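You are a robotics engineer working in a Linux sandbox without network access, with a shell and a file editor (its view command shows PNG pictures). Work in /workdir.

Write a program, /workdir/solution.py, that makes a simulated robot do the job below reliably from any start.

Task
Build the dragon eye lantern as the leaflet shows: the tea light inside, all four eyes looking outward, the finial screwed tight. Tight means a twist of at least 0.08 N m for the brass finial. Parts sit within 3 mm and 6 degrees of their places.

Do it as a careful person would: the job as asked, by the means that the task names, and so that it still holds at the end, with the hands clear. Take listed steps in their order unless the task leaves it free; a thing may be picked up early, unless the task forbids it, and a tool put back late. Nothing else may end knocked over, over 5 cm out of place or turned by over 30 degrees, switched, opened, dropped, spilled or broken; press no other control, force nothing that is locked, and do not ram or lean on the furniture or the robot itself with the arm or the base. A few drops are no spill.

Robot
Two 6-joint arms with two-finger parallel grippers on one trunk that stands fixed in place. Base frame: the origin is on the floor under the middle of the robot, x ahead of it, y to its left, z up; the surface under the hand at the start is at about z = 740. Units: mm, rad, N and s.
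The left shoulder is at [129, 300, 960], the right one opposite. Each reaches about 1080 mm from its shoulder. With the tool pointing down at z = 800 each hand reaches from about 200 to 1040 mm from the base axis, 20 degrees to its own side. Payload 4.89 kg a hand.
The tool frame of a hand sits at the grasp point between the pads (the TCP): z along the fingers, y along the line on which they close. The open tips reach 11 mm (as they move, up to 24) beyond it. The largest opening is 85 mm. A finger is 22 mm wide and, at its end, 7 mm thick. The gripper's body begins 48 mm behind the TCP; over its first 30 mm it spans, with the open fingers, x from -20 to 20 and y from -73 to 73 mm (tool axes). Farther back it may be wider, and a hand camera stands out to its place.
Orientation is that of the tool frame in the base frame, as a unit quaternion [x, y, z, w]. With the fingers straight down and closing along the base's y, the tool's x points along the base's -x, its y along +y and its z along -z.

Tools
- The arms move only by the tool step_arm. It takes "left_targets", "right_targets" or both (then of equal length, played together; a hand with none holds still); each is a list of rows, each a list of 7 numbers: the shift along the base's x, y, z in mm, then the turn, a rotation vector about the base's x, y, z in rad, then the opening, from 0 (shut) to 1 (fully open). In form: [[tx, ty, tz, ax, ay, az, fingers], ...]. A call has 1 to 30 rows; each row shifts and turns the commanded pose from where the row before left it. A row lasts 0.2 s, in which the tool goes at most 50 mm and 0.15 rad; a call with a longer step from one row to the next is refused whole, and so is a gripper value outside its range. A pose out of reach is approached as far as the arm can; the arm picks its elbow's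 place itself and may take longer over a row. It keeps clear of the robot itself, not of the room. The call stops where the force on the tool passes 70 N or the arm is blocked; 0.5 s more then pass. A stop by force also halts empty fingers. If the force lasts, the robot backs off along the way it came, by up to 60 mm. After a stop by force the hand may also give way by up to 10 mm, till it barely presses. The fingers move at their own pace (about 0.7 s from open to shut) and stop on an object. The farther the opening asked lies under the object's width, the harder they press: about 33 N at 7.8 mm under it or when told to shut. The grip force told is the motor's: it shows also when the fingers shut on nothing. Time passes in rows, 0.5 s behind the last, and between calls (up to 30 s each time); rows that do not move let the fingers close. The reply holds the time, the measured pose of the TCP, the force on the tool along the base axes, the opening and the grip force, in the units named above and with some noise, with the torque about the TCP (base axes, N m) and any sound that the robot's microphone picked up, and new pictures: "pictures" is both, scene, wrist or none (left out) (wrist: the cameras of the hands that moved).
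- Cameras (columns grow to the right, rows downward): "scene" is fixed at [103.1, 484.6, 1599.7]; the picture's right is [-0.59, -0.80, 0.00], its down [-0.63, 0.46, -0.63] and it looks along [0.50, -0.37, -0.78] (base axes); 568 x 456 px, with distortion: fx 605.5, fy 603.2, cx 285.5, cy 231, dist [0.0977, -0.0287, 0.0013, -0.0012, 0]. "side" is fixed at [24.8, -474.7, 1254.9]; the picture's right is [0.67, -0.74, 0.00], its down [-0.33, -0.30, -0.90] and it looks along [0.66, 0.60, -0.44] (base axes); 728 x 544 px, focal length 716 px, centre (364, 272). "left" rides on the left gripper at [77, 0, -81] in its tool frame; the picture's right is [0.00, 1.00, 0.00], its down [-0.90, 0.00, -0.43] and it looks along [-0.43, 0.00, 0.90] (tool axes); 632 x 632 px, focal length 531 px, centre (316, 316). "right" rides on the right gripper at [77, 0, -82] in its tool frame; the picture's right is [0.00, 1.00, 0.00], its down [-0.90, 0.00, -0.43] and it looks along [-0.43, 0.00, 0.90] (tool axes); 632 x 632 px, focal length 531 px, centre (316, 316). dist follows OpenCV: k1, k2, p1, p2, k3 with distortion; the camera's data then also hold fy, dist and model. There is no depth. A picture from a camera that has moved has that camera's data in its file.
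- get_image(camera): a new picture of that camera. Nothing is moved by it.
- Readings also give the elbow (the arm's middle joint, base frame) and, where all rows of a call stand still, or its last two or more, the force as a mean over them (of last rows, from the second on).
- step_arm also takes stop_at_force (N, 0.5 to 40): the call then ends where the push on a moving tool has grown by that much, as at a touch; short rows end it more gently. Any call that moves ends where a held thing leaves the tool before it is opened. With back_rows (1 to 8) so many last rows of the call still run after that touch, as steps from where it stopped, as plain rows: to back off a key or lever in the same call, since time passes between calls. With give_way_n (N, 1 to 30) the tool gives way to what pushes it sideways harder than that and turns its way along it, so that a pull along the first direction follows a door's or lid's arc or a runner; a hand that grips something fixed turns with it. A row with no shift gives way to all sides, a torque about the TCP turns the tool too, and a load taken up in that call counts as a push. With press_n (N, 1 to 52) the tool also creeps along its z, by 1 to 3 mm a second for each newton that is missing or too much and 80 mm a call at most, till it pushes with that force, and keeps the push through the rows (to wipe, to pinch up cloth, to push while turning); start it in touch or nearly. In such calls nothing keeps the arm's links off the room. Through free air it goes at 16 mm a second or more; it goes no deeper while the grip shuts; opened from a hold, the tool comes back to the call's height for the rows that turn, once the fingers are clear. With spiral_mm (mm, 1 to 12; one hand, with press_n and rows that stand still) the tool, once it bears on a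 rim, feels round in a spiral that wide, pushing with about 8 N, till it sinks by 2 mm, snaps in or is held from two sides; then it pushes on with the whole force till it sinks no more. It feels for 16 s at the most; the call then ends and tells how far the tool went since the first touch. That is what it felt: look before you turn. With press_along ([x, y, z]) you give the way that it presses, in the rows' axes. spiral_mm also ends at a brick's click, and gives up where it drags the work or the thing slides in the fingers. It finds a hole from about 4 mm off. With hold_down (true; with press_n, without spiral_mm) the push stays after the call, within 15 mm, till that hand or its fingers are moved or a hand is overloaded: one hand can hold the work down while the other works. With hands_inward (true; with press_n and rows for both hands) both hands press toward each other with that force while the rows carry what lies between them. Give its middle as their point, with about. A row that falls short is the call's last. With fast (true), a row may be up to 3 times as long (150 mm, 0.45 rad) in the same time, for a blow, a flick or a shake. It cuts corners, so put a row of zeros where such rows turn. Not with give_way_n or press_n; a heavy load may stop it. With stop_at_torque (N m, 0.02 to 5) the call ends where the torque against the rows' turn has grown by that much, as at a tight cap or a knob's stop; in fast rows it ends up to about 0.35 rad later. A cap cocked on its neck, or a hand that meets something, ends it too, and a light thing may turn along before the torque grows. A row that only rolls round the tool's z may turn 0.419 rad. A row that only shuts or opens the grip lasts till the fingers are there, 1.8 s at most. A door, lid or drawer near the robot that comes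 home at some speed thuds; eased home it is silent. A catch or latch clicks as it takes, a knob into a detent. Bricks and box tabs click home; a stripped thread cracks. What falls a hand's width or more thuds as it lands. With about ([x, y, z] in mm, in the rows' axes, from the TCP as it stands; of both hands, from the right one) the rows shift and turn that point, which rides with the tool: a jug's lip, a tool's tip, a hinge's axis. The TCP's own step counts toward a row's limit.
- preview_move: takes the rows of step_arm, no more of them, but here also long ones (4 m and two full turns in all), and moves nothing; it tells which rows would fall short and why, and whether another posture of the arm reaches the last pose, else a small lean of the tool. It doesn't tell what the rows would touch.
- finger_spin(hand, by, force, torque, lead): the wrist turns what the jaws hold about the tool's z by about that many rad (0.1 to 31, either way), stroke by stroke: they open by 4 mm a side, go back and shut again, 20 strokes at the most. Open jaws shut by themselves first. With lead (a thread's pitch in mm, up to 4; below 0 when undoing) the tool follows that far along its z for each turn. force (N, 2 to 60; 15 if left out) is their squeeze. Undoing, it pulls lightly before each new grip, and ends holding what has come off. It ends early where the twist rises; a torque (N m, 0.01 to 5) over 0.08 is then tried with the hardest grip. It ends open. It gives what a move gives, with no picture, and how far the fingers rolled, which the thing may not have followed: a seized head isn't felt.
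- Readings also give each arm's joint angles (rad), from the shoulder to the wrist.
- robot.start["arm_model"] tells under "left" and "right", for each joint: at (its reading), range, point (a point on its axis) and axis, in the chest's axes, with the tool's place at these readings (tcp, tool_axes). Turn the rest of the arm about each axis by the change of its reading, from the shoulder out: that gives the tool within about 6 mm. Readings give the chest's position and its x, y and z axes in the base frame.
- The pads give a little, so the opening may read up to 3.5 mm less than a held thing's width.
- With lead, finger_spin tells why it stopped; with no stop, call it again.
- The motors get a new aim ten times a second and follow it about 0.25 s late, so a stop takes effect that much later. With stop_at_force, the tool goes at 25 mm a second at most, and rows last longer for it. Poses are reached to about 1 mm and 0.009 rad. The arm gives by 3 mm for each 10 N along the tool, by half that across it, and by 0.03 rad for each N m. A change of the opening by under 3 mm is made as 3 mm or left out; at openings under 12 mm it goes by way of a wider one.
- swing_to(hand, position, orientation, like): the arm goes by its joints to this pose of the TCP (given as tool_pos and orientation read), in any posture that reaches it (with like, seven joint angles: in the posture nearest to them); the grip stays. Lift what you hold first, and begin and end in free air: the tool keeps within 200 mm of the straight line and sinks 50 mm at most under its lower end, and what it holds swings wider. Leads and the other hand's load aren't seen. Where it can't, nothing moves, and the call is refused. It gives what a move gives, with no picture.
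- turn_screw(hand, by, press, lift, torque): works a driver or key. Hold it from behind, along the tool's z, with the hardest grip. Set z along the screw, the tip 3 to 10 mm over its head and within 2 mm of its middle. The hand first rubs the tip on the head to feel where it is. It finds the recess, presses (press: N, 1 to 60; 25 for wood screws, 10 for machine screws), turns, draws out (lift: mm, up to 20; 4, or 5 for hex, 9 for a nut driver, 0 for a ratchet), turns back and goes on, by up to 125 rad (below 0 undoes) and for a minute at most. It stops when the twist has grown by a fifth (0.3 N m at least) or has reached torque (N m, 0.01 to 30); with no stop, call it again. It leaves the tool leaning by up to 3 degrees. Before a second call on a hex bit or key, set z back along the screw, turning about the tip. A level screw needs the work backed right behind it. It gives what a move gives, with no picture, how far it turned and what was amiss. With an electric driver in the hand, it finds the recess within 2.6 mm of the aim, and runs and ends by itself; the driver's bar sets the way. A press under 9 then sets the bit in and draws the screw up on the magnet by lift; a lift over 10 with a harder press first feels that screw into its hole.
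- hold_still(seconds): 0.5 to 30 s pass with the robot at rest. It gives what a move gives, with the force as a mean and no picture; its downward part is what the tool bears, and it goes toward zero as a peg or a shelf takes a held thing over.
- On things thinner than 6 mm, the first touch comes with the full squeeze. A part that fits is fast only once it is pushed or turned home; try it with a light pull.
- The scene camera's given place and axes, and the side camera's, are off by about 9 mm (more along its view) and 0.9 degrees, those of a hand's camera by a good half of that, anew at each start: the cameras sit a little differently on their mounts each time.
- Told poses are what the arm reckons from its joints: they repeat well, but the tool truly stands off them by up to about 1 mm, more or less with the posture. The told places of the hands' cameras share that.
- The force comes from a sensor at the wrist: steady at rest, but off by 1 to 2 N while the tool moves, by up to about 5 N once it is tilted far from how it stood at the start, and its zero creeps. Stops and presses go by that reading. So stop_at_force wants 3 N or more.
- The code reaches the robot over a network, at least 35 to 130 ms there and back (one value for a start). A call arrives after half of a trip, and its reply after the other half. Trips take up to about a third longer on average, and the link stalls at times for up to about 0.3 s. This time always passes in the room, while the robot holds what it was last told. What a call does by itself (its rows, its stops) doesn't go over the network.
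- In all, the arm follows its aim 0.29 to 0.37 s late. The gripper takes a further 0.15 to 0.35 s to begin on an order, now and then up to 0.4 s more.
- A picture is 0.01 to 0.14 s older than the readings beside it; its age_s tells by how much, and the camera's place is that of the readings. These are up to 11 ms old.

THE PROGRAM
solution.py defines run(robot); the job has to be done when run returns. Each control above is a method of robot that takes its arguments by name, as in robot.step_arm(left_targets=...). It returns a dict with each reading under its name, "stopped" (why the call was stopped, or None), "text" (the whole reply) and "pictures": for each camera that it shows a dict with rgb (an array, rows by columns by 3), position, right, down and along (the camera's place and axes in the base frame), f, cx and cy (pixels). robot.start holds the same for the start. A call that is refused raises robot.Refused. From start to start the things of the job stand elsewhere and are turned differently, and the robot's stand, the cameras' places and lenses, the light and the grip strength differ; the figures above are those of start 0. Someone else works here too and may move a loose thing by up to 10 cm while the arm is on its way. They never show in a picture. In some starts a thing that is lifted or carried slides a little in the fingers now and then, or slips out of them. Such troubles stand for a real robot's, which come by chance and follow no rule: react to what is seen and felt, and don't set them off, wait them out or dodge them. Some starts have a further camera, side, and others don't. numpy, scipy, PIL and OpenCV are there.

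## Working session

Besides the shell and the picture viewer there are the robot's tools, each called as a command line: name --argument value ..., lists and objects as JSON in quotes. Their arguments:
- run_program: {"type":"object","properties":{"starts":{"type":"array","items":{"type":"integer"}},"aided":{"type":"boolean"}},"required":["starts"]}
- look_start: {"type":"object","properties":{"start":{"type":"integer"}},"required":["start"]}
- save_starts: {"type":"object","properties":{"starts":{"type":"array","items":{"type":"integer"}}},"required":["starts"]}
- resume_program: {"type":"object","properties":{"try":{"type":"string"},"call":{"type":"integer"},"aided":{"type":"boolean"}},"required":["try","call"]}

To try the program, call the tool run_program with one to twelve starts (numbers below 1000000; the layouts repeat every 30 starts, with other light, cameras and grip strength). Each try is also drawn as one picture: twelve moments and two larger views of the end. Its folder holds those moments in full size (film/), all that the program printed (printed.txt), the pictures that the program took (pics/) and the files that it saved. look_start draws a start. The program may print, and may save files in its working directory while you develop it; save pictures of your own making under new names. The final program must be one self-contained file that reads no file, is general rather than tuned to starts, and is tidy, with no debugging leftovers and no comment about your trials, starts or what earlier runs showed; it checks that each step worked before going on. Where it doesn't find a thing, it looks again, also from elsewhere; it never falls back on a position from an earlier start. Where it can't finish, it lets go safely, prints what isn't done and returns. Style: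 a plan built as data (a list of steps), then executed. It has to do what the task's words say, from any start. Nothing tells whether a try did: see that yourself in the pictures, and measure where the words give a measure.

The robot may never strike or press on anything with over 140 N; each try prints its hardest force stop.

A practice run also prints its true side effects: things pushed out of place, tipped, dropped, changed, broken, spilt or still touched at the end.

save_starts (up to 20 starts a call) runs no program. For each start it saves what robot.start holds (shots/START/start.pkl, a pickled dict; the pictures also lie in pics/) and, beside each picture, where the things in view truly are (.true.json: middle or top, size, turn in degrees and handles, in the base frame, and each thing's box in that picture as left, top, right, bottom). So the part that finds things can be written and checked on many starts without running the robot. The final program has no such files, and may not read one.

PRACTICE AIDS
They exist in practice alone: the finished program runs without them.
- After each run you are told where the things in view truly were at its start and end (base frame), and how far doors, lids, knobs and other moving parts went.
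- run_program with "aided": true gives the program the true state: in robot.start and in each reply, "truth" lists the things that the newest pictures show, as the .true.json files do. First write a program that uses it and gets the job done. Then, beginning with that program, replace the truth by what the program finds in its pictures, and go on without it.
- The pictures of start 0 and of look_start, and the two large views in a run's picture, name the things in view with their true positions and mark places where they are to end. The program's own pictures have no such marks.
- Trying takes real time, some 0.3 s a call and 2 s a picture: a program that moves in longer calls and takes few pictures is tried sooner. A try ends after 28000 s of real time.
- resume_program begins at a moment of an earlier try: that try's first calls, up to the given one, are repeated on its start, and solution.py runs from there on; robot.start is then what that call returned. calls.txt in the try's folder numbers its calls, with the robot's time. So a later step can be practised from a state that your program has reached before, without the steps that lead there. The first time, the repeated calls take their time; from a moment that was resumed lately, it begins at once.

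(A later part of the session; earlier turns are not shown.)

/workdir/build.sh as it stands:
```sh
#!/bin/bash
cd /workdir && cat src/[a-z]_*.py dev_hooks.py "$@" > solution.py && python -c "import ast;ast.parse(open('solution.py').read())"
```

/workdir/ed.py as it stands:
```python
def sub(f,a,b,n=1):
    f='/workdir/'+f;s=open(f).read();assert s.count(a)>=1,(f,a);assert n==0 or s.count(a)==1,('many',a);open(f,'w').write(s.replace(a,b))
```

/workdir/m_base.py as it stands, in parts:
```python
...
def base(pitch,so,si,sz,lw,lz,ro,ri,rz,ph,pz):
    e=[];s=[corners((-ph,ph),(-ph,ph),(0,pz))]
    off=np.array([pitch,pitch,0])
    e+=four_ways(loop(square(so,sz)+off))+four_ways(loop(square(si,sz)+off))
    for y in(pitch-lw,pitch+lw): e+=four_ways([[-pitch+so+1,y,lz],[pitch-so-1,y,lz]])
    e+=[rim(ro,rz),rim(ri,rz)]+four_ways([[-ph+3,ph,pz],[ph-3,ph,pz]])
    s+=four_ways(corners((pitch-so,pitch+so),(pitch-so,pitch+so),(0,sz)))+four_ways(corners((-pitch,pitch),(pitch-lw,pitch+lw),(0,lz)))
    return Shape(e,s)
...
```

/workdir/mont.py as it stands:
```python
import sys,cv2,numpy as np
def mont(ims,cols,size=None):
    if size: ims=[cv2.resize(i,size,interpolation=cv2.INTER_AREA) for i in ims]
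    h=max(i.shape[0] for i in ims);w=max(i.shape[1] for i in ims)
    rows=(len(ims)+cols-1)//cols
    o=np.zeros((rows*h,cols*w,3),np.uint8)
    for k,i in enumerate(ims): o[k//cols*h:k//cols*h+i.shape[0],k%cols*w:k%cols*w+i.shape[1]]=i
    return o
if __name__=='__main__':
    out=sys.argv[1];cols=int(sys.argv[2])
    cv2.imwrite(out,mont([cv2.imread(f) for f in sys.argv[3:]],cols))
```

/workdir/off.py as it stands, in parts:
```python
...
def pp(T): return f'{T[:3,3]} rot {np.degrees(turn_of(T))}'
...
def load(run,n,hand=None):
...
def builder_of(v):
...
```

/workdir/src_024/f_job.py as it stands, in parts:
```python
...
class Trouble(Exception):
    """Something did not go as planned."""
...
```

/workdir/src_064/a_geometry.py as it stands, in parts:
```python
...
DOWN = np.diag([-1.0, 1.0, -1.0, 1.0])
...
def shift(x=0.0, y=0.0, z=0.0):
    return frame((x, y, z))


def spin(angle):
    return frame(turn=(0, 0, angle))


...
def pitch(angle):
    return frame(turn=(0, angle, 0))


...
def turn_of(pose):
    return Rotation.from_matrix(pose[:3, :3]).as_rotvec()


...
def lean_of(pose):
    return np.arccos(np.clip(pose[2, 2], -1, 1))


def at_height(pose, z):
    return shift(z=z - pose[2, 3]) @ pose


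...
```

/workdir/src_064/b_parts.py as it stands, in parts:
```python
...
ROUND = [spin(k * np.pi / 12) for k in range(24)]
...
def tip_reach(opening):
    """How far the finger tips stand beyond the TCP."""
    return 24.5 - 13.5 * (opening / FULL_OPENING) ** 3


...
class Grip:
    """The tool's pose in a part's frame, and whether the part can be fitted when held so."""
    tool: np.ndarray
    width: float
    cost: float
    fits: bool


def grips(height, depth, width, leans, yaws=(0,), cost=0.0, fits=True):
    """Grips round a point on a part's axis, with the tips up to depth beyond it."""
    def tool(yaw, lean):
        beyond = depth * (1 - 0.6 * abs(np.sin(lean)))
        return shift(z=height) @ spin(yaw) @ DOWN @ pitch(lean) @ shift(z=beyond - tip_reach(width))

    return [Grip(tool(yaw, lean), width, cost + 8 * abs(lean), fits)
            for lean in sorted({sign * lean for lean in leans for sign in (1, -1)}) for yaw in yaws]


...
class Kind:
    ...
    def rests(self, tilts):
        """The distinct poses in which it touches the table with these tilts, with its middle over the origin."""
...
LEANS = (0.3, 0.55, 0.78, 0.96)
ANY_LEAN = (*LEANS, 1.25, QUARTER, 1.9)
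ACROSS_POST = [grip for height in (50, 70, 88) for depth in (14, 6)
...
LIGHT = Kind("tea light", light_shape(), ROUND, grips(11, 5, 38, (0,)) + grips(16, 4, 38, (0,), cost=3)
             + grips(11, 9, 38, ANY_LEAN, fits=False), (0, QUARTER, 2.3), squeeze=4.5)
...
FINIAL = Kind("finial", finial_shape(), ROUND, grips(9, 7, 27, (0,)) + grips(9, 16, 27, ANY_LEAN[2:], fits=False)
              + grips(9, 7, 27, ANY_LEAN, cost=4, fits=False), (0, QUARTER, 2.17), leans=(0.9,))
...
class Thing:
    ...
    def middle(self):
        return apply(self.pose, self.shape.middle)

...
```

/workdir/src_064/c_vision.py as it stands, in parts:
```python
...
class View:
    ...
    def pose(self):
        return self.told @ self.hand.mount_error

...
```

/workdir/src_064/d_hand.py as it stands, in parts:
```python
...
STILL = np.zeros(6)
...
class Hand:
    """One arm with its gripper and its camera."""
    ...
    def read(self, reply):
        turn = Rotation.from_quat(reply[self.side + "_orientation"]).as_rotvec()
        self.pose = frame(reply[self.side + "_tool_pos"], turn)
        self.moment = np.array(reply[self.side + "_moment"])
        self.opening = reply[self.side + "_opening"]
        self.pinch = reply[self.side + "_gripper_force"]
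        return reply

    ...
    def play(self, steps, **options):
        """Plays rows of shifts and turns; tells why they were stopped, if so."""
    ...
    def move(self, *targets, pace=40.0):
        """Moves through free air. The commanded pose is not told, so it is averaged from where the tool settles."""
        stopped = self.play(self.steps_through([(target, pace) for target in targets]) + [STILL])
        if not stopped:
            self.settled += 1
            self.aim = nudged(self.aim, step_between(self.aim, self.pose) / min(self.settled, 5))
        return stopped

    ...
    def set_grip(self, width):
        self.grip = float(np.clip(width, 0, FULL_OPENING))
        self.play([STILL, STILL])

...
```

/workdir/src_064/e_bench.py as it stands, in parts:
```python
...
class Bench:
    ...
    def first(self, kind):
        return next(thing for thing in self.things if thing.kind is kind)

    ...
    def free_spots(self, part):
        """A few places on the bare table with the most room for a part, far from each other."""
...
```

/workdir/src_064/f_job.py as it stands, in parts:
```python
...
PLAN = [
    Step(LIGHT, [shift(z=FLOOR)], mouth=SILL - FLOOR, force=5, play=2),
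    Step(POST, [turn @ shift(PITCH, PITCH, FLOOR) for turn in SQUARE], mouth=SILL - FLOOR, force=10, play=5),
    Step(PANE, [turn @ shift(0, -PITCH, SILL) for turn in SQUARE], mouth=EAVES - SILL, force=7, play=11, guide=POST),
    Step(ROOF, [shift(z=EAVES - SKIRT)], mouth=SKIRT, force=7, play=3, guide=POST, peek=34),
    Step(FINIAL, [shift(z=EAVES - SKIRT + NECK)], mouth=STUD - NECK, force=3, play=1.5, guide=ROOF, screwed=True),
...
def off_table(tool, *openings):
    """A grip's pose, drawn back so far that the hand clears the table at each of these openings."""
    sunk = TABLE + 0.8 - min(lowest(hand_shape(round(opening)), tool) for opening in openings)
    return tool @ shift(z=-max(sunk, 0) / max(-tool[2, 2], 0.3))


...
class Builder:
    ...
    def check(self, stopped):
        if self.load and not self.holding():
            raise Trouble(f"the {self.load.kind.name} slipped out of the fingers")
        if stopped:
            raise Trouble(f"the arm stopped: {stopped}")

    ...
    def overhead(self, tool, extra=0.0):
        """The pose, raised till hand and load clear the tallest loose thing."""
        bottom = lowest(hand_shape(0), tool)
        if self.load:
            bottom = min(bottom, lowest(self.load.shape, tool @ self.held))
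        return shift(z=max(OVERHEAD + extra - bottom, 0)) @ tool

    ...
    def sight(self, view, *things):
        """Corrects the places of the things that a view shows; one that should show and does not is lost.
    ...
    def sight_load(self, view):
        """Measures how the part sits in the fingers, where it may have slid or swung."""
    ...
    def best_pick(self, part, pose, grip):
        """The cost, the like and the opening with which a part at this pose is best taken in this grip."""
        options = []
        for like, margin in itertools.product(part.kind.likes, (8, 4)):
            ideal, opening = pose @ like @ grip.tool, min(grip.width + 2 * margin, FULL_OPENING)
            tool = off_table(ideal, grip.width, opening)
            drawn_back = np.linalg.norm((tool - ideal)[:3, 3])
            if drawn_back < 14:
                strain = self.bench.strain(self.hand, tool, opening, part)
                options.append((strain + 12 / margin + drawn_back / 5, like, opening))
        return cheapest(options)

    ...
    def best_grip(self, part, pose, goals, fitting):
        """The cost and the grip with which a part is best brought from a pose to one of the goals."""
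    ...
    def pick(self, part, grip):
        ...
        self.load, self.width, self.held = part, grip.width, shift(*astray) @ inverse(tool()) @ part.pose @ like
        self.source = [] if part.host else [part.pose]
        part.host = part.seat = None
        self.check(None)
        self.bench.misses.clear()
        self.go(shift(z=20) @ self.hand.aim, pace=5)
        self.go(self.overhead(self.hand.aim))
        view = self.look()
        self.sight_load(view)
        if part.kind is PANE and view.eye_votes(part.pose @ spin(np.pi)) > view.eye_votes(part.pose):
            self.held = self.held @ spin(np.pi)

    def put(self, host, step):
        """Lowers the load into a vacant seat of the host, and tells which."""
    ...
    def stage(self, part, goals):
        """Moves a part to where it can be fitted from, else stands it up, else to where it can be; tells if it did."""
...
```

```bash
cd /workdir && for L in runs/0[456]*/log.txt; do awk -v f=$L '/PICK /{k=$2} /load n/{ if(k=="finial"){ match($0,/held \[[^]]*\]/); s=substr($0,RSTART+6,RLENGTH-7); split(s,a," "); if (a[3]>27.5||a[3]<24.5) print f, s} }' $L; done | head -40; echo; for L in runs/0[56]*/log.txt; do grep -h "feel 3N" $L | tail -1 | cut -c1-120; done | tail -30
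```

```text
runs/043_start79/log.txt -10.1   -0.27  21.38
runs/045_start86/log.txt  0.32 -0.26 24.42
runs/054_start109/log.txt  6.75 -0.26 29.88
runs/056_start117/log.txt -7.99  0.48 18.42
runs/056_start118/log.txt  8.54 -0.3  20.54
runs/056_start118/log.txt  3.82 -0.4  28.19
runs/059_start117/log.txt -9.33  0.35 21.71
runs/060_start124/log.txt  8.31 -0.07 29.18
runs/060_start125/log.txt  6.45  0.05 31.05
runs/061_start130/log.txt -0.3   0.   24.44
runs/062_start140/log.txt  8.98  0.03 18.71
runs/064_start148/log.txt  0.09  0.21 30.55
runs/064_start148/log.txt  0.13  0.25 30.54

  feel 3N to 921.2 call 437 t=797.8 p=[544.9 151.5 930.1] F=[0.1 0.9 1.1] M=[-0.12 -0.03  0.01] w=26.7 gf=38.4 stop=row 
  feel 3N to 921.5 call 632 t=1149.4 p=[532.7 196.6 929.4] F=[-1.7 -0.7  0.8] M=[ 0.13 -0.26  0.03] w=26.8 gf=27.2 stop=
  feel 3N to 920.5 call 350 t=648.5 p=[649.7 118.6 929.6] F=[0.2 0.2 0.5] M=[0.01 0.02 0.  ] w=26.8 gf=24.7 stop=row 12 
  feel 3N to 920.4 call 407 t=814.0 p=[682.2 146.4 930.3] F=[-1.   0.1 -0.3] M=[-0.02 -0.08  0.  ] w=25.9 gf=33.8 stop=r
  feel 3N to 919.4 call 328 t=631.2 p=[613.6 218.7 929. ] F=[-1.  -0.2  0.1] M=[ 0.1 -0.1  0. ] w=26.4 gf=29.2 stop=row 
  feel 3N to 921.1 call 306 t=552.6 p=[647.1 246.3 930.1] F=[1.5 0.6 0. ] M=[-0.11  0.2   0.02] w=26.8 gf=33.7 stop=row 
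  feel 3N to 921.2 call 294 t=619.3 p=[677.9 143.6 930. ] F=[ 0.3 -0.4  0.9] M=[0.05 0.03 0.  ] w=26.7 gf=22.9 stop=row 
  feel 3N to 920.9 call 291 t=576.5 p=[596.4 118.7 929.8] F=[-0.4  0.2  0.6] M=[ 0.01 -0.07 -0.01] w=26.9 gf=27.9 stop=r
  feel 3N to 920.9 call 318 t=611.2 p=[645.  212.9 929.4] F=[-1.4  0.   0.7] M=[ 0.05 -0.19  0.01] w=26.9 gf=30.3 stop=r
  feel 3N to 921.1 call 294 t=529.6 p=[578.4 101.8 929.8] F=[ 0.  -0.3 -0.9] M=[ 0.04 -0.04 -0.03] w=26.8 gf=40.7 stop=r
  feel 3N to 920.5 call 284 t=513.7 p=[567.4 140.7 929.8] F=[0.9 0.6 0.4] M=[-0.06  0.15  0.01] w=26.2 gf=35.8 stop=row 
  feel 3N to 920.5 call 294 t=520.0 p=[652.5 129.4 929.9] F=[0.1 0.4 0.4] M=[-0.01  0.01  0.02] w=26.0 gf=37.8 stop=row 
  feel 3N to 920.4 call 309 t=539.0 p=[585.1 152.8 929.7] F=[ 0.2 -0.1 -0.1] M=[-0.03 -0.06  0.03] w=26.8 gf=32.4 stop=r
  feel 3N to 920.2 call 313 t=578.4 p=[757.4 150.2 929.5] F=[ 0.4 -0.3  1.3] M=[ 0.    0.09 -0.01] w=26.0 gf=33.3 stop=r
  feel 3N to 921.5 call 294 t=592.8 p=[644.1 139.8 930.4] F=[ 0.3 -0.6  0.3] M=[0.13 0.07 0.02] w=26.9 gf=16.5 stop=row 
  feel 3N to 921.1 call 282 t=530.0 p=[680.7 146.7 929.9] F=[-0.2  0.5  0.7] M=[-0.08 -0.07  0.01] w=26.9 gf=30.8 stop=r
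  feel 3N to 921.8 call 370 t=700.0 p=[483.5 168.5 931.6] F=[0.2 0.3 0.3] M=[-0.07  0.04 -0.02] w=26.9 gf=35.9 stop=row 
  feel 3N to 920.6 call 554 t=1093.6 p=[718.  175.  929.6] F=[0.9 0.4 1. ] M=[-0.08  0.15  0.  ] w=25.9 gf=23.4 stop=row
  feel 3N to 920.7 call 435 t=827.5 p=[560.9 129.9 929.5] F=[0.5 0.4 0.9] M=[-0.02  0.07  0.01] w=26.8 gf=38.1 stop=row 
  feel 3N to 920.4 call 388 t=631.5 p=[409.7 124.9 930. ] F=[0.  0.7 0.8] M=[-0.12  0.07  0.01] w=25.9 gf=33.6 stop=row 
  feel 3N to 920.1 call 399 t=775.4 p=[648.1 180.7 929.4] F=[-0.8 -0.4  0.1] M=[ 0.04 -0.19 -0.02] w=26.4 gf=24.7 stop=r
  feel 3N to 761.7 call 304 t=600.6 p=[572.7 358.2 761. ] F=[0.1 0.1 0.6] M=[-0.03  0.06 -0.04] w=82.9 gf=0.0 stop=None 
  feel 3N to 920.5 call 378 t=740.4 p=[607.8 151.9 929.6] F=[ 0.2 -0.1  0.4] M=[0.04 0.01 0.02] w=26.7 gf=21.5 stop=row 
  feel 3N to 921.4 call 407 t=802.0 p=[454.2 152.2 929.6] F=[0.5 0.4 0.1] M=[-0.01  0.07  0.01] w=26.3 gf=31.2 stop=row 
  feel 3N to 925.2 call 420 t=738.4 p=[376.9 142.1 935.1] F=[-0.3  0.   1.7] M=[ 0.03 -0.01  0.03] w=25.9 gf=24.1 stop=r
  feel 3N to 920.7 call 366 t=728.1 p=[592.1 260.  929.8] F=[-0.5  0.1  0.3] M=[ 0.02 -0.07  0.02] w=26.6 gf=31.1 stop=r
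  feel 3N to 920.8 call 474 t=898.7 p=[653.4 229.4 929.9] F=[-1.7  0.   0.2] M=[ 0.   -0.19  0.01] w=26.1 gf=24.5 stop=r
  feel 3N to 920.9 call 463 t=1006.1 p=[580.4 145.1 930.2] F=[-0.1  0.3  0.6] M=[-0.09  0.02  0.05] w=25.9 gf=15.2 stop=
  feel 3N to 764.8 call 429 t=969.5 p=[685.1 468.7 765.4] F=[-0.2  0.5  3.2] M=[-0.28  0.15  0.03] w=43.1 gf=0.4 stop=ro
  feel 3N to 920.8 call 378 t=712.8 p=[546.2 150.  929.7] F=[-0.5  0.2  0.8] M=[-0.08 -0.04 -0.01] w=26.2 gf=34.2 stop=r
```

```bash
cd /workdir && L=runs/064_start148/log.txt; n=$(grep -n "PICK finial" $L | head -1 | cut -d: -f1); tail -n +$n $L | cut -c1-260 | head -36; L=runs/064_start149/log.txt; echo; n=$(grep -n "PICK finial" $L | tail -1 | cut -d: -f1); tail -n +$n $L | cut -c1-260 | head -26
```

```text
PICK finial [610.5  120.17 740.03] rot [  0.     0.   -13.78] grip [ 0.    0.   26.07] rot [0. 0. 0.]
  look 74 call 374 t=641.7 at [610.18 120.1  892.  ] rot [ -0.27   0.25 -13.93]
    fit finial n79 e0.97 t0.97 c0.99 [-0.14  0.06 -0.03] [ 0.    0.   -0.01]
  look 75 call 377 t=648.4 at [610.59 120.1  802.71] rot [ -0.26   0.24 -13.94]
    fit finial n123 e0.95 t0.96 c0.94 [0.02 0.11 0.05] [0.   0.   0.07]
  grip 18.0 call 381 t=656.1 p=[610.6 120.2 765.4] F=[0.  0.  1.1] M=[-0.01  0.01  0.02] w=26.4 gf=24.5 stop=None []
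  look 76 call 384 t=659.6 at [610.12 120.26 893.07] rot [ -0.28   0.27 -13.42]
    load n105 e0.97 t0.96 c0.70 [ 0.19 -0.06  0.23] [-0.01 -0.03 -0.  ] held [ 0.05 -0.01 25.12] rot [-0.   -0.03  0.  ]
DROP finial at 0.73 [610.54 120.11 833.68] rot [ -0.23   0.2  -13.44]
  grip 31 call 386 t=663.0 p=[610.7 120.3 858.8] F=[-0.1  0.   1.2] M=[-0.01 -0.01  0.02] w=30.7 gf=0.1 stop=None ['heard: thud']
  grip 18.0 call 388 t=665.9 p=[610.7 120.3 858.7] F=[-0.2  0.   1.3] M=[-0.01 -0.02  0.02] w=17.5 gf=0.1 stop=None []
TROUBLE the finial slipped out of the fingers n105 e0.97 t0.96 c0.70
  grip 35 call 390 t=668.8 p=[610.7 120.1 892.9] F=[0.2 0.  0.5] M=[0.   0.03 0.  ] w=34.8 gf=0.0 stop=None []
FIND finial
  look 77 call 393 t=672.2 at [536.28 119.21 993.98] rot [ 0.09 -0.07 -0.09]
  look 78 call 395 t=675.7 at [ 624.23  150.94 1029.29] rot [-14.95  22.12  67.6 ]
  look 79 call 397 t=680.8 at [ 621.52   89.65 1029.86] rot [ 14.98  22.17 -67.57]
    seated finial False None
    candidates finial ['2.64 [610. 120. 740.] 0', '0.00 [467. -24. 740.] 0', '0.00 [467. 257. 740.] 0', '0.00 [565. -24. 740.] 0']
    candidates finial ['2.76 [619. 121. 738.] 54', '2.75 [618. 116. 751.] 121', '2.74 [609. 112. 741.] 52', '2.71 [618. 119. 740.] 49']
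    candidates finial ['2.16 [609. 120. 751.] 6', '2.12 [618. 122. 767.] 117', '2.09 [617. 121. 769.] 126', '1.94 [598. 118. 765.] 89']
    candidates finial ['0.24 [610. 109. 809.] 90', '0.00 [489. 246. 836.] 124', '0.00 [484.  -0. 805.] 0', '0.00 [513.  11. 821.] 90']
    candidates finial ['0.00 [467. -24. 852.] 0', '0.00 [467.  -9. 871.] 90', '0.00 [463.  -9. 868.] 90', '0.00 [459. -11. 865.] 90']
    fit finial n121 e0.75 t0.77 c0.92 [-0.03 -0.    0.1 ] [-0.  0. -0.]
    spot finial True n121 e0.75 t0.77 c0.92 [610.63 119.76 739.96] rot [  0.     0.   -22.35]
== call 397 t=680.8 cpu=122
PICK finial [610.63 119.76 739.96] rot [  0.     0.   -22.35] grip [ 0.    0.   26.07] rot [0. 0. 0.]
  look 80 call 399 t=703.2 at [610.45 119.45 892.7 ] rot [  0.02  -0.32 -22.31]
    fit finial n79 e0.92 t0.92 c0.98 [-0.29 -0.08  0.03] [ 0.   -0.    0.03]
  look 81 call 402 t=709.9 at [610.32 119.14 802.47] rot [  0.04  -0.3  -22.35]
    fit finial n125 e0.99 t0.99 c0.93 [-0.05 -0.14  0.05] [ 0.   -0.    0.07]
  grip 18.0 call 406 t=717.8 p=[610.4 119.4 766.6] F=[-0.1  0.4  2. ] M=[-0.05 -0.02  0.02] w=26.4 gf=24.6 stop=None []
  look 82 call 409 t=721.3 at [609.98 119.17 894.08] rot [  0.05   0.23 -22.36]
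    load n103 e0.92 t0.91 c0.68 [ 0.22 -0.09  0.51] [ 0.03 -0.02 -0.  ] held [-0.09 -0.   26.05] rot [-0.03 -0.01  0.  ]
== call 409 t=721.3 cpu=122
PUT

PICK finial [437.88 365.71 740.02] rot [ 0.   -0.    9.42] grip [ 0.    0.   26.07] rot [0. 0. 0.]
  look 77 call 346 t=695.1 at [439.1  365.38 893.24] rot [ 0.2  -0.17  9.52]
    fit finial n79 e0.92 t0.93 c0.97 [ 0.04  0.05 -0.04] [ 0.    0.   -0.01]
  look 78 call 349 t=701.7 at [438.87 366.16 803.7 ] rot [ 0.22 -0.14  9.49]
    fit finial n127 e0.94 t0.95 c0.93 [-0.33  0.34 -0.05] [ 0.    0.   -0.01]
  grip 18.0 call 353 t=709.3 p=[438.6 366.  765.6] F=[ 0.2 -0.1  0.1] M=[0.   0.01 0.02] w=26.6 gf=30.9 stop=None []
  look 79 call 356 t=712.8 at [437.67 366.2  893.32] rot [ 0.22 -0.15  9.52]
    load n128 e0.79 t0.76 c0.73 [0.22 0.1  0.09] [ 0.01 -0.08 -0.  ] held [ 0.75  0.06 25.57] rot [ 0.   -0.08  0.  ]
== call 356 t=712.8 cpu=157
PUT
  look 80 call 358 t=716.2 at [592.22 260.7  952.41] rot [-0.02  0.06  3.79]
    load n128 e0.77 t0.74 c0.76 [ 0.1   0.   -0.38] [ 0.    0.22 -0.  ] held [ 0.65  0.05 25.95] rot [-0.01  0.14  0.  ]
    fit base n129 e0.80 t0.78 c0.94 [-0.04  0.12  0.01] [ 0.    0.   -0.06]
    fit roof n482 e0.77 t0.78 c0.85 [ 0.52  0.22 -0.21] [-0.15  0.1   0.1 ]
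  look 81 call 361 t=719.7 at [592.4  260.6  944.09] rot [-0.02  0.07  3.8 ]
    load n128 e0.76 t0.73 c0.77 [ 0.06 -0.   -0.1 ] [-0.01  0.07 -0.  ] held [ 0.6   0.05 26.05] rot [-0.01  0.21  0.01]
    fit base n128 e0.84 t0.84 c0.94 [ 0.18 -0.25 -0.01] [0.   0.   0.01]
    fit roof n475 e0.77 t0.78 c0.91 [ 0.49  0.23 -0.2 ] [-0.21  0.16  0.08]
    home [ 0.04 -0.17  0.06] [ 0.13 -0.17  0.06] [-0.    0.21  0.08]
  feel 3N to 920.7 call 366 t=728.1 p=[592.1 260.  929.8] F=[-0.5  0.1  0.3] M=[ 0.02 -0.07  0.02] w=26.6 gf=31.1 stop=row 12 : touch []
  grip 35 call 367 t=729.5 p=[592.1 260.  929.8] F=[-0.1 -0.3  0.2] M=[ 0.05 -0.03  0.01] w=34.8 gf=0.0 stop=None []
== call 369 t=732.3 cpu=159
  look 82 call 372 t=736.7 at [591.15 259.62 949.47] rot [ 0.07 -0.03 54.37]
    fit base n123 e0.98 t0.98 c1.00 [-0.9  0.2  0. ] [0.   0.   0.08]
    fit roof n458 e0.83 t0.84 c0.89 [ 0.95  0.45 -0.16] [-0.03  0.07  0.  ]
    fit finial n141 e0.83 t0.85 c0.82 [ 0.44 -0.15  7.31] [-0.3   0.3  -0.01]
```

```bash
cd /workdir && L=runs/064_start148/log.txt; n=$(grep -n "^PUT" $L | tail -1 | cut -d: -f1); tail -n +$n $L | cut -c1-300 | head -24; grep -h "fit finial" runs/06[0-4]*/log.txt | awk '{gsub(/[][]/," "); if ($9>5) print $9}' | sort -n | tr '\n' ' '
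```

```text
PUT
   preview True [377.49 141.99 920.67] rot [ -0.03  -0.02 104.64]
  look 83 call 412 t=724.4 at [376.36 141.45 952.6 ] rot [ -0.13  -0.14 -30.11]
    load n102 e0.69 t0.65 c0.72 [-0.04  0.26 -4.5 ] [0.06 0.1  0.  ] held [ 0.09  0.21 30.55] rot [-0.03  0.11  0.  ]
    fit base n164 e0.72 t0.77 c1.00 [-0.56  0.1  -0.02] [0.   0.   0.03]
    fit roof n429 e0.73 t0.74 c0.99 [-0.06 -0.3   0.05] [-0.09  0.   -0.16]
  look 84 call 415 t=729.0 at [376.06 141.6  948.22] rot [ -0.13  -0.15 -30.57]
    load n102 e0.72 t0.69 c0.74 [-0.01  0.06  0.01] [ 0.07  0.07 -0.  ] held [ 0.13  0.25 30.54] rot [-0.05  0.21  0.  ]
    fit base n162 e0.78 t0.83 c1.00 [ 0.26 -0.09 -0.  ] [0.   0.   0.02]
    fit roof n429 e0.71 t0.71 c0.99 [-0.02 -0.25  0.11] [-0.15  0.   -0.15]
    home [0.26 0.49 0.07] [0.24 0.5  0.07] [-0.02 -0.04 -0.29]
  feel 3N to 925.2 call 420 t=738.4 p=[376.9 142.1 935.1] F=[-0.3  0.   1.7] M=[ 0.03 -0.01  0.03] w=25.9 gf=24.1 stop=row 11 : touch []
  grip 35 call 421 t=740.0 p=[376.9 142.1 935.2] F=[-0.3  0.   1.4] M=[-0.01 -0.04  0.03] w=35.3 gf=0.0 stop=None ['heard: thud']
== call 423 t=742.9 cpu=126
  look 85 call 426 t=748.0 at [377.99 141.8  949.79] rot [-0.07 -0.03 34.76]
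    fit base n59 e1.00 t1.00 c1.00 [0.63 0.13 0.01] [0.   0.   0.04]
    fit roof n468 e0.86 t0.85 c0.99 [-0.55 -0.56  0.26] [-0.05 -0.08 -0.09]
    fit finial n126 e0.21 t0.19 c0.10 BAD [-0.16 -0.1  -0.05] [-0.01 -0.13  0.  ]
TROUBLE the finial is not where it should be n126 e0.21 t0.19 c0.10 BAD
FIND finial
   preview True [303.82 141.49 994.25] rot [0. 0. 0.]
  look 86 call 430 t=752.4 at [304.92 141.37 994.52] rot [-0.09 -0.03  0.36]
   preview True [ 390.35  172.42 1029.85] rot [-15.11  22.09  67.59]
  look 87 call 433 t=755.9 at [ 390.95  173.08 1030.74] rot [-15.11  21.91  67.51]
5.05 5.24 5.32 5.37 5.41 5.43 5.46 5.5 5.5 5.55 5.59 5.67 5.68 5.72 5.72 5.72 5.86 6.08 6.89 7.06 7.11 7.13 7.15 7.19 7.3 7.31 7.38 7.45 7.46 
```

```bash
cd /workdir && cat > /tmp/p.py <<'EOF'
from ed import sub
sub('src/b_parts.py','''    """The tool's pose in a part's frame, and whether the part can be fitted when held so."""
    tool: np.ndarray
    width: float
''','''    """The tool's pose in a part's frame, how far the tips pass the part's axis, and whether it can be fitted so."""
    tool: np.ndarray
    depth: float
    width: float
''')
sub('src/b_parts.py','''    def tool(yaw, lean):
        beyond = depth * (1 - 0.6 * abs(np.sin(lean)))
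        return shift(z=height) @ spin(yaw) @ DOWN @ pitch(lean) @ shift(z=beyond - tip_reach(width))

    return [Grip(tool(yaw, lean), width, cost + 8 * abs(lean), fits)
            for lean in sorted({sign * lean for lean in leans for sign in (1, -1)}) for yaw in yaws]
''','''    def grip(yaw, lean):
        beyond = depth * (1 - 0.6 * abs(np.sin(lean)))
        tool = shift(z=height) @ spin(yaw) @ DOWN @ pitch(lean) @ shift(z=beyond - tip_reach(width))
        return Grip(tool, beyond, width, cost + 8 * abs(lean), fits)

    return [grip(yaw, lean) for lean in sorted({sign * lean for lean in leans for sign in (1, -1)}) for yaw in yaws]
''')
sub('src/f_job.py','''            if drawn_back < 14:
''','''            if drawn_back < (grip.depth - 1 if part.kind.likes is ROUND else 14):
''')
sub('src/f_job.py','''            self.sight_load(view)
            self.sight(view, host)
''','''            self.sight_load(view)
            if step.screwed and self.held[2, 3] > FINIAL.grips[0].tool[2, 3] + 2.5:
                raise Trouble("the finial has slid too far down the fingers")
            self.sight(view, host)
''')
EOF
PYTHONPATH=. python /tmp/p.py && cat > x_fin.py <<'EOF'

# dev-only: takes the finial too high once, or lets it fall
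import dataclasses
_rng=[None];_todo=[];_z=[0]
_pick=Builder.pick;_sg=Hand.set_grip
def _sg2(h,w):
    _sg(h,w);_z[0]=h.aim[2,3]
Hand.set_grip=_sg2
def _pick_drop(s,part,grip):
    if _rng[0] is None:
        _rng[0]=np.random.default_rng(int(abs(s.base.pose[0,3]*7+s.base.pose[1,3]*13)//20)+5)
        _todo.extend(['drop','high'] if _rng[0].random()<.6 else ['drop'])
    what=_todo.pop() if part.kind is FINIAL and _todo else None
    if what=='high':
        print('(test: finial taken high)');grip=dataclasses.replace(grip,tool=shift(z=4.5)@grip.tool)
    _pick(s,part,grip)
    if what=='drop':
        f=0.3+0.7*_rng[0].random()**.5;g=s.hand.grip
        s.hand.move(at_height(s.hand.aim,_z[0]+f*(s.hand.aim[2,3]-_z[0]))@pitch(0.25*_rng[0].random()),pace=15)
        log(f'DROP finial at {f:.2f} {pp(s.hand.pose@s.held)}');print(f'(test drop of the finial)')
        s.hand.set_grip(min(s.width+4,85));s.hand.play([STILL]*3);s.hand.set_grip(g);s.hand.move(s.overhead(s.hand.aim))
        s.check('drop')
Builder.pick=_pick_drop
EOF
cat off.py | head -60; grep -n "Grip(" src/*.py
```

```text
# dev-only: load the sources and saved views offline
import pickle,glob,sys,time
for f in sorted(glob.glob('/workdir/src/[a-z]_*.py')): exec(open(f).read())
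from mont import mont
np.set_printoptions(precision=2,suppress=True,linewidth=200)
def pp(T): return f'{T[:3,3]} rot {np.degrees(turn_of(T))}'
class FakeHand: pass
def load(run,n,hand=None):
    f=glob.glob(f'/workdir/runs/{run:03d}_*/v_{n:03d}_*')[0] if isinstance(run,int) else glob.glob(f'{run}/v_{n:03d}_*')[0]
    d=pickle.load(open(f,'rb'))
    if 'png' in d: d['rgb']=cv2.imdecode(d['png'],1)
    h=hand
    if h is None: h=FakeHand();h.mount=d['mount'];h.mount_error=d['err']
    if not hasattr(h,'grey'):
        if 'grey' in d: h.grey=d['grey']
        else:
            h.opening=85;h.grey=View(h,pickle.load(open('/workdir/shots/%s/start.pkl'%f.split('start')[1].split('/')[0],'rb'))['pictures']['left']).table_grey()
    h.opening=d['w'];v=View(h,d);v.d=d;v.name=f.split('/')[-1];return v
def overlay(v,items,k=2,crop=None,others=()):
    im=cv2.resize((255*(v.image[...,::-1]/255)**.7).astype(np.uint8),None,fx=k,fy=k,interpolation=cv2.INTER_CUBIC)
    for sh,T in items:
        pts,px,n=v.edge_samples(sh,T,others)
        if not len(pts): continue
        off,c=v.find_edges(px,n,1.5)
        for a,o,cc in zip(px,off,c): cv2.circle(im,tuple(np.round(((a+.5)*k-.5)*8).astype(int)),8,(0,255,0) if abs(o)<.8 and cc>6 else (0,0,255),-1,cv2.LINE_AA,3)
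    cv2.putText(im,v.name,(5,15),0,0.5,(0,0,255),1)
    return im if crop is None else im[crop[1]*k:crop[3]*k,crop[0]*k:crop[2]*k]
NAMES={'lantern base':BASE,'electric tea light':LIGHT,'grooved post':POST,'eye pane':PANE,'lantern roof':ROOF,'brass finial':FINIAL,'post holder':POST_HOLDER,'pane holder':PANE_HOLDER,'leaflet':LEAFLET}
def true_pose(t):
    p=frame([*t['centre'][:2],t['foot_top_z'][0]],[0,0,np.radians(t['yaw'])])
    return p@shift(y=-93) if t['name']=='leaflet' else p
def survey(run,calibrated=True):
    h=FakeHand();v=load(run,11);h.mount=v.hand.mount;h.mount_error=v.hand.mount_error if calibrated else np.eye(4)
    vs=[load(run,n,h) for n in range(12)];T={}
    for v in vs:
        for t in v.d['truth']:
            if t['name'] in NAMES: T[t['name'],round(t['centre'][0]/5)]=Thing(NAMES[t['name']],true_pose(t))
    return vs,list(T.values())
RUNS=sorted(glob.glob('/workdir/runs/009_*')+glob.glob('/workdir/runs/010_*'))
def classmap(v):
    pal=np.array([[128,128,128],[40,40,40],[20,60,120],[90,170,230],[0,200,0],[0,220,255],[255,255,255]]);c=v.colours
    n=c.sum(0);im=np.tensordot(c.astype(float),pal,(0,0))/np.maximum(n,1)[...,None];im[n==0]=(255,0,255);return im.astype(np.uint8)
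KINDS={k.name:k for k in list(globals().values()) if isinstance(k,Kind)}
def things_of(v):
    S=v.d['state'];th=[Thing(KINDS[n],p,None,seat) for n,p,_,seat,_ in S['things']]
    for t,(n,p,host,seat,lost) in zip(th,S['things']): t.host=None if host is None else th[host];t.lost=lost
    if S['load'] is not None: th[S['load']].pose=v.tool@S['held']
    return th
def show(run,ns,out='v/a.png',cols=2,k=1,crop=None):
    ims=[]
    for n in ns:
        v=load(run,n);th=[t for t in things_of(v) if not t.lost]
        im=cv2.resize((255*(v.image[...,::-1]/255)**.7).astype(np.uint8),None,fx=k,fy=k,interpolation=cv2.INTER_CUBIC)
        for t in th:
            pts,px,nr=v.edge_samples(t.shape,t.pose,[o for o in th if o is not t])
            if not len(pts): continue
            off,c=v.find_edges(px,nr,1.5)
            for a,o,cc in zip(px,off,c): cv2.circle(im,tuple(np.round(((a+.5)*k-.5)*8).astype(int)),5,(0,255,0) if abs(o)<.8 and cc>6 else (0,0,255),-1,cv2.LINE_AA,3)
        if crop is not None: im=im[crop[1]*k:crop[3]*k,crop[0]*k:crop[2]*k].copy()
        cv2.putText(im,v.name,(5,15),0,0.5,(0,0,255),1);ims.append(im)
src/b_parts.py:148:        return Grip(tool, beyond, width, cost + 8 * abs(lean), fits)
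```

```bash
cd /workdir && sed -n 60,90p off.py; cat t_plan.py | head -40
```

```text
        cv2.putText(im,v.name,(5,15),0,0.5,(0,0,255),1);ims.append(im)
    cv2.imwrite(out,mont(ims,cols))
def builder_of(v):
    S=v.d['state'];b=Builder.__new__(Builder);b.bench=Bench();b.bench.things=th=things_of(v);b.bench.clutter=S['clutter'].copy();b.bench.wall=S.get('wall',665)
    h=b.hand=Hand.__new__(Hand);h.clears_robot=lambda *p:True;h.side,h.sign,h.shoulder='left',1,np.array([60.,420,960]);h.mount,h.mount_error,h.grey,h.aim,h.grip=S['mount'],S['err'],S['grey'],S['aim'],S['grip']
    for t in th:
        for step in PLAN+RETURNS:
            for s in step.seats:
                if t.seat is not None and t.kind is step.part and np.allclose(s,t.seat): t.seat=s
    b.load=None if S['load'] is None else th[S['load']];b.held,b.width=S['held'],S['width'];b.base=[t for t in th if t.kind is BASE][0]
    return b
exec(open('off.py').read())
# 116: the search again
for n0 in (99,104,116):
    R='runs/056_start116';v=load(R,n0);vs=[v]+[load(R,n0+k,v.hand) for k in (1,2)];b=builder_of(v);t=b.bench.first(FINIAL);t.host=t.seat=None
    ok=b.bench.spot(t,vs,AROUND+t.middle*(1,1,0),1.45,True);print('116',n0,ok,t.middle,np.degrees(lean_of(t.pose)),flush=True)
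# 113 and 117: planning
for R,n,k in (('runs/056_start113',17,LIGHT),('runs/056_start117',89,FINIAL)):
    b=builder_of(load(R,n));t=b.bench.first(k);t0=time.time()
    class Done(Exception): pass
    def pick(part,grip):
        c,like,op=b.best_pick(part,part.pose,grip);T=off_table(part.pose@like@grip.tool,grip.width,op);print(' pick',pp(T@DOWN),'lean',np.degrees(lean_of(T@DOWN)),'lowest',lowest(hand_shape(round(op)),T))
    def set_down(g): print(' set down',pp(g[0]),np.degrees(lean_of(g[0])));t.pose=g[0]
    b.pick,b.set_down=pick,set_down
    step=[s for s in PLAN if s.part is k][0];goals=[b.base.pose@s for s in step.seats]
    for _ in range(4):
        if np.isfinite(b.best_grip(t,t.pose,goals,True)[0]): print(R,'ready');break
        print(R,b.stage(t,goals),f'{time.time()-t0:.0f}s',flush=True)
```

```bash
cd /workdir && cat > t_plan2.py <<'EOF'
exec(open('off.py').read())
import sys
R,n,k=sys.argv[1],int(sys.argv[2]),{'f':FINIAL,'l':LIGHT}[sys.argv[3]]
rng=np.random.default_rng(1)
for trial in range(7):
    b=builder_of(load(R,n));t=b.bench.first(k);t0=time.time();b.load=b.held=None
    c=t.middle if trial<4 else b.bench.free_spots(t)[trial-4]
    if trial or k is LIGHT:
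        a=k.tilts[1+trial%2];rs=k.rests((a,));t.pose=shift(*c[:2])@rs[rng.integers(len(rs))]
    print('trial',trial,t.middle,np.degrees(lean_of(t.pose)).round())
    def pick(part,grip):
        c,like,op=b.best_pick(part,part.pose,grip);I=part.pose@like@grip.tool;T=off_table(I,grip.width,op)
        print(f'   pick lean {np.degrees(lean_of(T@DOWN)):.0f} y-tilt {T[2,1]:.2f} past axis {grip.depth-np.linalg.norm((T-I)[:3,3]):.1f}',end='')
    def set_down(g): print(' -> down',g[0][:2,3].round(),np.degrees(lean_of(g[0])).round());t.pose=g[0]
    b.pick,b.set_down=pick,set_down
    step=[s for s in PLAN if s.part is k][0];goals=[b.base.pose@s for s in step.seats]
    for _ in range(4):
        if np.isfinite(b.best_grip(t,t.pose,goals,True)[0]): print('   ready',f'{time.time()-t0:.0f}s',flush=True);break
        if not b.stage(t,goals): print('   STUCK',f'{time.time()-t0:.0f}s',flush=True);break
EOF
export OMP_NUM_THREADS=1; grep -n "look .* call 33[0-9]" runs/064_start153/log.txt | head -2; n=$(grep "look .* call 33[0-9]" runs/064_start153/log.txt | head -1 | awk '{print $2}'); timeout 550 python t_plan2.py runs/064_start153 $n f
```

```text
380:  look 74 call 333 t=708.2 at [653.38 489.05 894.07] rot [ 13.91 -48.04 -46.74]
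382:  look 75 call 336 t=714.5 at [654.87 488.46 812.39] rot [ 14.27 -47.03 -45.87]
trial 0 [675.85 489.75 749.06] 124.0
   pick lean 25 y-tilt 0.31 past axis 1.3 -> down [740. 155.] 90.0
   pick lean 58 y-tilt -0.00 past axis 4.8 -> down [490. 510.] 0.0
   ready 2s
trial 1 [675.85 489.75 749.43] 124.0
   STUCK 147s
trial 2 [675.85 489.75 753.4 ] 90.0
   pick lean 0 y-tilt 0.00 past axis 6.4 -> down [490. 525.] 90.0
   pick lean 58 y-tilt -0.00 past axis 4.8 -> down [490. 510.] 0.0
   ready 4s
trial 3 [675.85 489.75 749.43] 124.0
   pick lean 53 y-tilt -0.00 past axis 5.8 -> down [490. 525.] 90.0
   pick lean 58 y-tilt -0.00 past axis 4.8 -> down [490. 510.] 0.0
   ready 2s
trial 4 [490.  510.  753.4] 90.0
   pick lean 45 y-tilt 0.00 past axis 4.0 -> down [490. 510.] 0.0
   ready 0s
trial 5 [580.   520.   749.43] 124.0
   pick lean 34 y-tilt -0.00 past axis 6.4 -> down [490. 525.] 90.0
   pick lean 58 y-tilt -0.00 past axis 4.8 -> down [490. 510.] 0.0
   ready 2s
trial 6 [740.  140.  753.4] 90.0
   pick lean 35 y-tilt 0.00 past axis 3.6 -> down [490. 510.] 0.0
   ready 0s
```

```bash
cd /workdir && cat > t_plan3.py <<'EOF'
exec(open('off.py').read())
b=builder_of(load('runs/064_start153',74));t=b.bench.first(FINIAL);c=t.middle
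print('wall',b.bench.wall,[(o.kind.name,o.middle.round()) for o in b.bench.things if not o.host])
for r in FINIAL.rests((2.17,))[::2]:
    t.pose=shift(*c[:2])@r;out=[]
    for g in FINIAL.grips:
        cost,*o=b.best_pick(t,t.pose,g)
        if np.isfinite(cost):
            T=off_table(t.pose@o[0]@g.tool,27,o[1]);out.append(f'{np.degrees(turn_of(g.tool@DOWN)[1]):.0f}/{g.depth:.1f}:{cost:.0f}({T[2,1]:.1f})')
    print(np.degrees(np.arctan2(t.pose[1,2],t.pose[0,2])).round(),out)
EOF
export OMP_NUM_THREADS=1; python t_plan3.py
```

```text
wall 656 [('leaflet', array([913., 111., 869.])), ('base', array([595., 207., 753.])), ('pane holder', array([622., 359., 753.])), ('post holder', array([620.,  15., 753.])), ('finial', array([676., 490., 749.]))]
-90.0 ['-109/6.9:3(-0.0)', '-90/6.4:3(-0.0)', '90/6.4:3(0.0)', '109/6.9:3(0.0)', '-109/3.0:3(-0.0)', '-90/2.8:3(-0.0)', '90/2.8:3(0.0)', '109/3.0:3(0.0)']
-60.0 ['-109/6.9:3(-0.0)', '-90/6.4:3(-0.0)', '-72/6.9:4(-0.0)', '90/6.4:3(0.0)', '109/6.9:3(0.0)', '-109/3.0:3(-0.0)', '-90/2.8:3(-0.0)', '-72/3.0:3(-0.0)', '90/2.8:3(0.0)', '109/3.0:3(0.0)']
-30.0 ['-109/6.9:2(-0.0)', '-90/6.4:2(-0.0)', '-72/6.9:3(-0.0)', '90/6.4:3(0.0)', '109/6.9:3(0.0)', '-109/3.0:2(-0.0)', '-90/2.8:2(-0.0)', '-72/3.0:3(-0.0)', '90/2.8:3(0.0)', '109/3.0:3(0.0)']
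-0.0 ['-109/6.9:3(-0.0)', '-90/6.4:4(0.2)', '109/6.9:5(-0.2)', '-109/3.0:3(-0.0)', '-90/2.8:4(0.2)', '109/3.0:4(-0.2)']
30.0 ['-109/6.9:4(0.2)', '-109/3.0:3(0.2)']
60.0 []
90.0 []
120.0 ['-109/6.9:6(-0.2)', '109/6.9:6(0.2)', '-109/3.0:6(-0.2)', '109/3.0:5(0.2)']
150.0 ['-109/6.9:4(-0.2)', '-90/6.4:5(-0.2)', '90/6.4:5(0.2)', '109/6.9:4(0.2)', '-109/3.0:4(-0.2)', '-90/2.8:5(-0.2)', '90/2.8:4(0.2)', '109/3.0:3(0.2)']
180.0 ['-109/6.9:3(-0.0)', '-90/6.4:3(-0.0)', '-72/6.9:3(-0.0)', '90/6.4:2(0.0)', '109/6.9:2(0.0)', '-109/3.0:3(-0.0)', '-90/2.8:3(-0.0)', '-72/3.0:3(-0.0)', '90/2.8:2(0.0)', '109/3.0:2(0.0)']
-150.0 ['-109/6.9:5(-0.2)', '-90/6.4:5(-0.2)', '90/6.4:3(0.0)', '109/6.9:2(0.0)', '-109/3.0:4(-0.2)', '-90/2.8:5(-0.2)', '90/2.8:3(0.0)', '109/3.0:2(0.0)']
-120.0 ['-109/6.9:3(-0.0)', '-90/6.4:3(-0.0)', '90/6.4:3(0.0)', '109/6.9:2(0.0)', '-109/3.0:3(-0.0)', '-90/2.8:3(-0.0)', '90/2.8:3(0.0)', '109/3.0:2(0.0)']
```

```bash
cd /workdir && sed -i 's/^ANY_LEAN = (\*LEANS, 1.25, QUARTER, 1.9)/ANY_LEAN = (*LEANS, 1.25, QUARTER, 1.9, 2.2)/' src/b_parts.py && grep -n "^ANY_LEAN" src/b_parts.py; export OMP_NUM_THREADS=1; (timeout 500 python t_plan2.py runs/064_start153 74 f > /tmp/f.txt &  timeout 500 python t_plan2.py runs/056_start113 17 l > /tmp/l.txt; wait); cat /tmp/f.txt /tmp/l.txt
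```

```text
186:ANY_LEAN = (*LEANS, 1.25, QUARTER, 1.9, 2.2)
trial 0 [675.85 489.75 749.06] 124.0
   pick lean 25 y-tilt 0.31 past axis 1.3 -> down [740. 155.] 90.0
   pick lean 58 y-tilt -0.00 past axis 4.8 -> down [490. 510.] 0.0
   ready 3s
trial 1 [675.85 489.75 749.43] 124.0
   pick lean 2 y-tilt -0.00 past axis 8.2 -> down [740. 155.] 90.0
   pick lean 58 y-tilt -0.00 past axis 4.8 -> down [490. 510.] 0.0
   ready 2s
trial 2 [675.85 489.75 753.4 ] 90.0
   pick lean 0 y-tilt 0.00 past axis 6.4 -> down [490. 525.] 90.0
   pick lean 58 y-tilt -0.00 past axis 4.8 -> down [490. 510.] 0.0
   ready 4s
trial 3 [675.85 489.75 749.43] 124.0
   pick lean 53 y-tilt -0.00 past axis 5.8 -> down [490. 525.] 90.0
   pick lean 58 y-tilt -0.00 past axis 4.8 -> down [490. 510.] 0.0
   ready 2s
trial 4 [490.  510.  753.4] 90.0
   pick lean 45 y-tilt 0.00 past axis 4.0 -> down [490. 510.] 0.0
   ready 0s
trial 5 [580.   520.   749.43] 124.0
   pick lean 34 y-tilt -0.00 past axis 6.4 -> down [490. 525.] 90.0
   pick lean 58 y-tilt -0.00 past axis 4.8 -> down [490. 510.] 0.0
   ready 2s
trial 6 [740.  140.  753.4] 90.0
   pick lean 35 y-tilt 0.00 past axis 3.6 -> down [490. 510.] 0.0
   ready 0s
trial 0 [612.79  18.29 759.  ] 90.0
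   pick lean 0 y-tilt 0.00 past axis 3.6 -> down [560. 542.] 90.0
   pick lean 58 y-tilt -0.00 past axis 6.2 -> down [540. 230.] 0.0
   ready 8s
trial 1 [612.79  18.29 754.5 ] 132.0
   pick lean 6 y-tilt -0.00 past axis 4.6 -> down [540. 252.] 90.0
   pick lean 18 y-tilt -0.00 past axis 3.9 -> down [560. 542.] 90.0
   pick lean 58 y-tilt -0.00 past axis 6.2 -> down [540. 230.] 0.0
   ready 10s
trial 2 [612.79  18.29 759.  ] 90.0
   pick lean 35 y-tilt 0.00 past axis 4.6 -> down [540. 230.] 0.0
   ready 1s
trial 3 [612.79  18.29 754.5 ] 132.0
   pick lean 44 y-tilt 0.19 past axis 3.6 -> down [540. 252.] 90.0
   pick lean 18 y-tilt -0.00 past axis 3.9 -> down [560. 542.] 90.0
   pick lean 58 y-tilt -0.00 past axis 6.2 -> down [540. 230.] 0.0
   ready 10s
trial 4 [540. 230. 759.] 90.0
   pick lean 18 y-tilt -0.00 past axis 3.9 -> down [560. 542.] 90.0
   pick lean 58 y-tilt -0.00 past axis 6.2 -> down [540. 230.] 0.0
   ready 7s
trial 5 [560.  520.  754.5] 132.0
   pick lean 42 y-tilt -0.00 past axis 3.6 -> down [540. 252.] 90.0
   pick lean 18 y-tilt -0.00 past axis 3.9 -> down [560. 542.] 90.0
   pick lean 58 y-tilt -0.00 past axis 6.2 -> down [540. 230.] 0.0
   ready 9s
trial 6 [650. 540. 759.] 90.0
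   pick lean 45 y-tilt 0.00 past axis 5.2 -> down [540. 230.] 0.0
   ready 0s
```

```bash
cd /workdir && ./build.sh x_fin.py && cat rep.sh
```

```text
#!/bin/bash
for d in /workdir/runs/$1_*; do echo "== $(basename $d) $(grep -c 'feel .*touch' $d/log.txt) touches, $(grep -c PUT $d/log.txt) puts"; grep -E "TROUBLE|JUDGE|Error|DROP" $d/log.txt | sed 's/<run_path>.Trouble: //; s/stopped in //; s/(left hand)//; s/; the commanded pose is now the measured one//' | cut -c1-200 | uniq -c | head -${2:-6}; done
```

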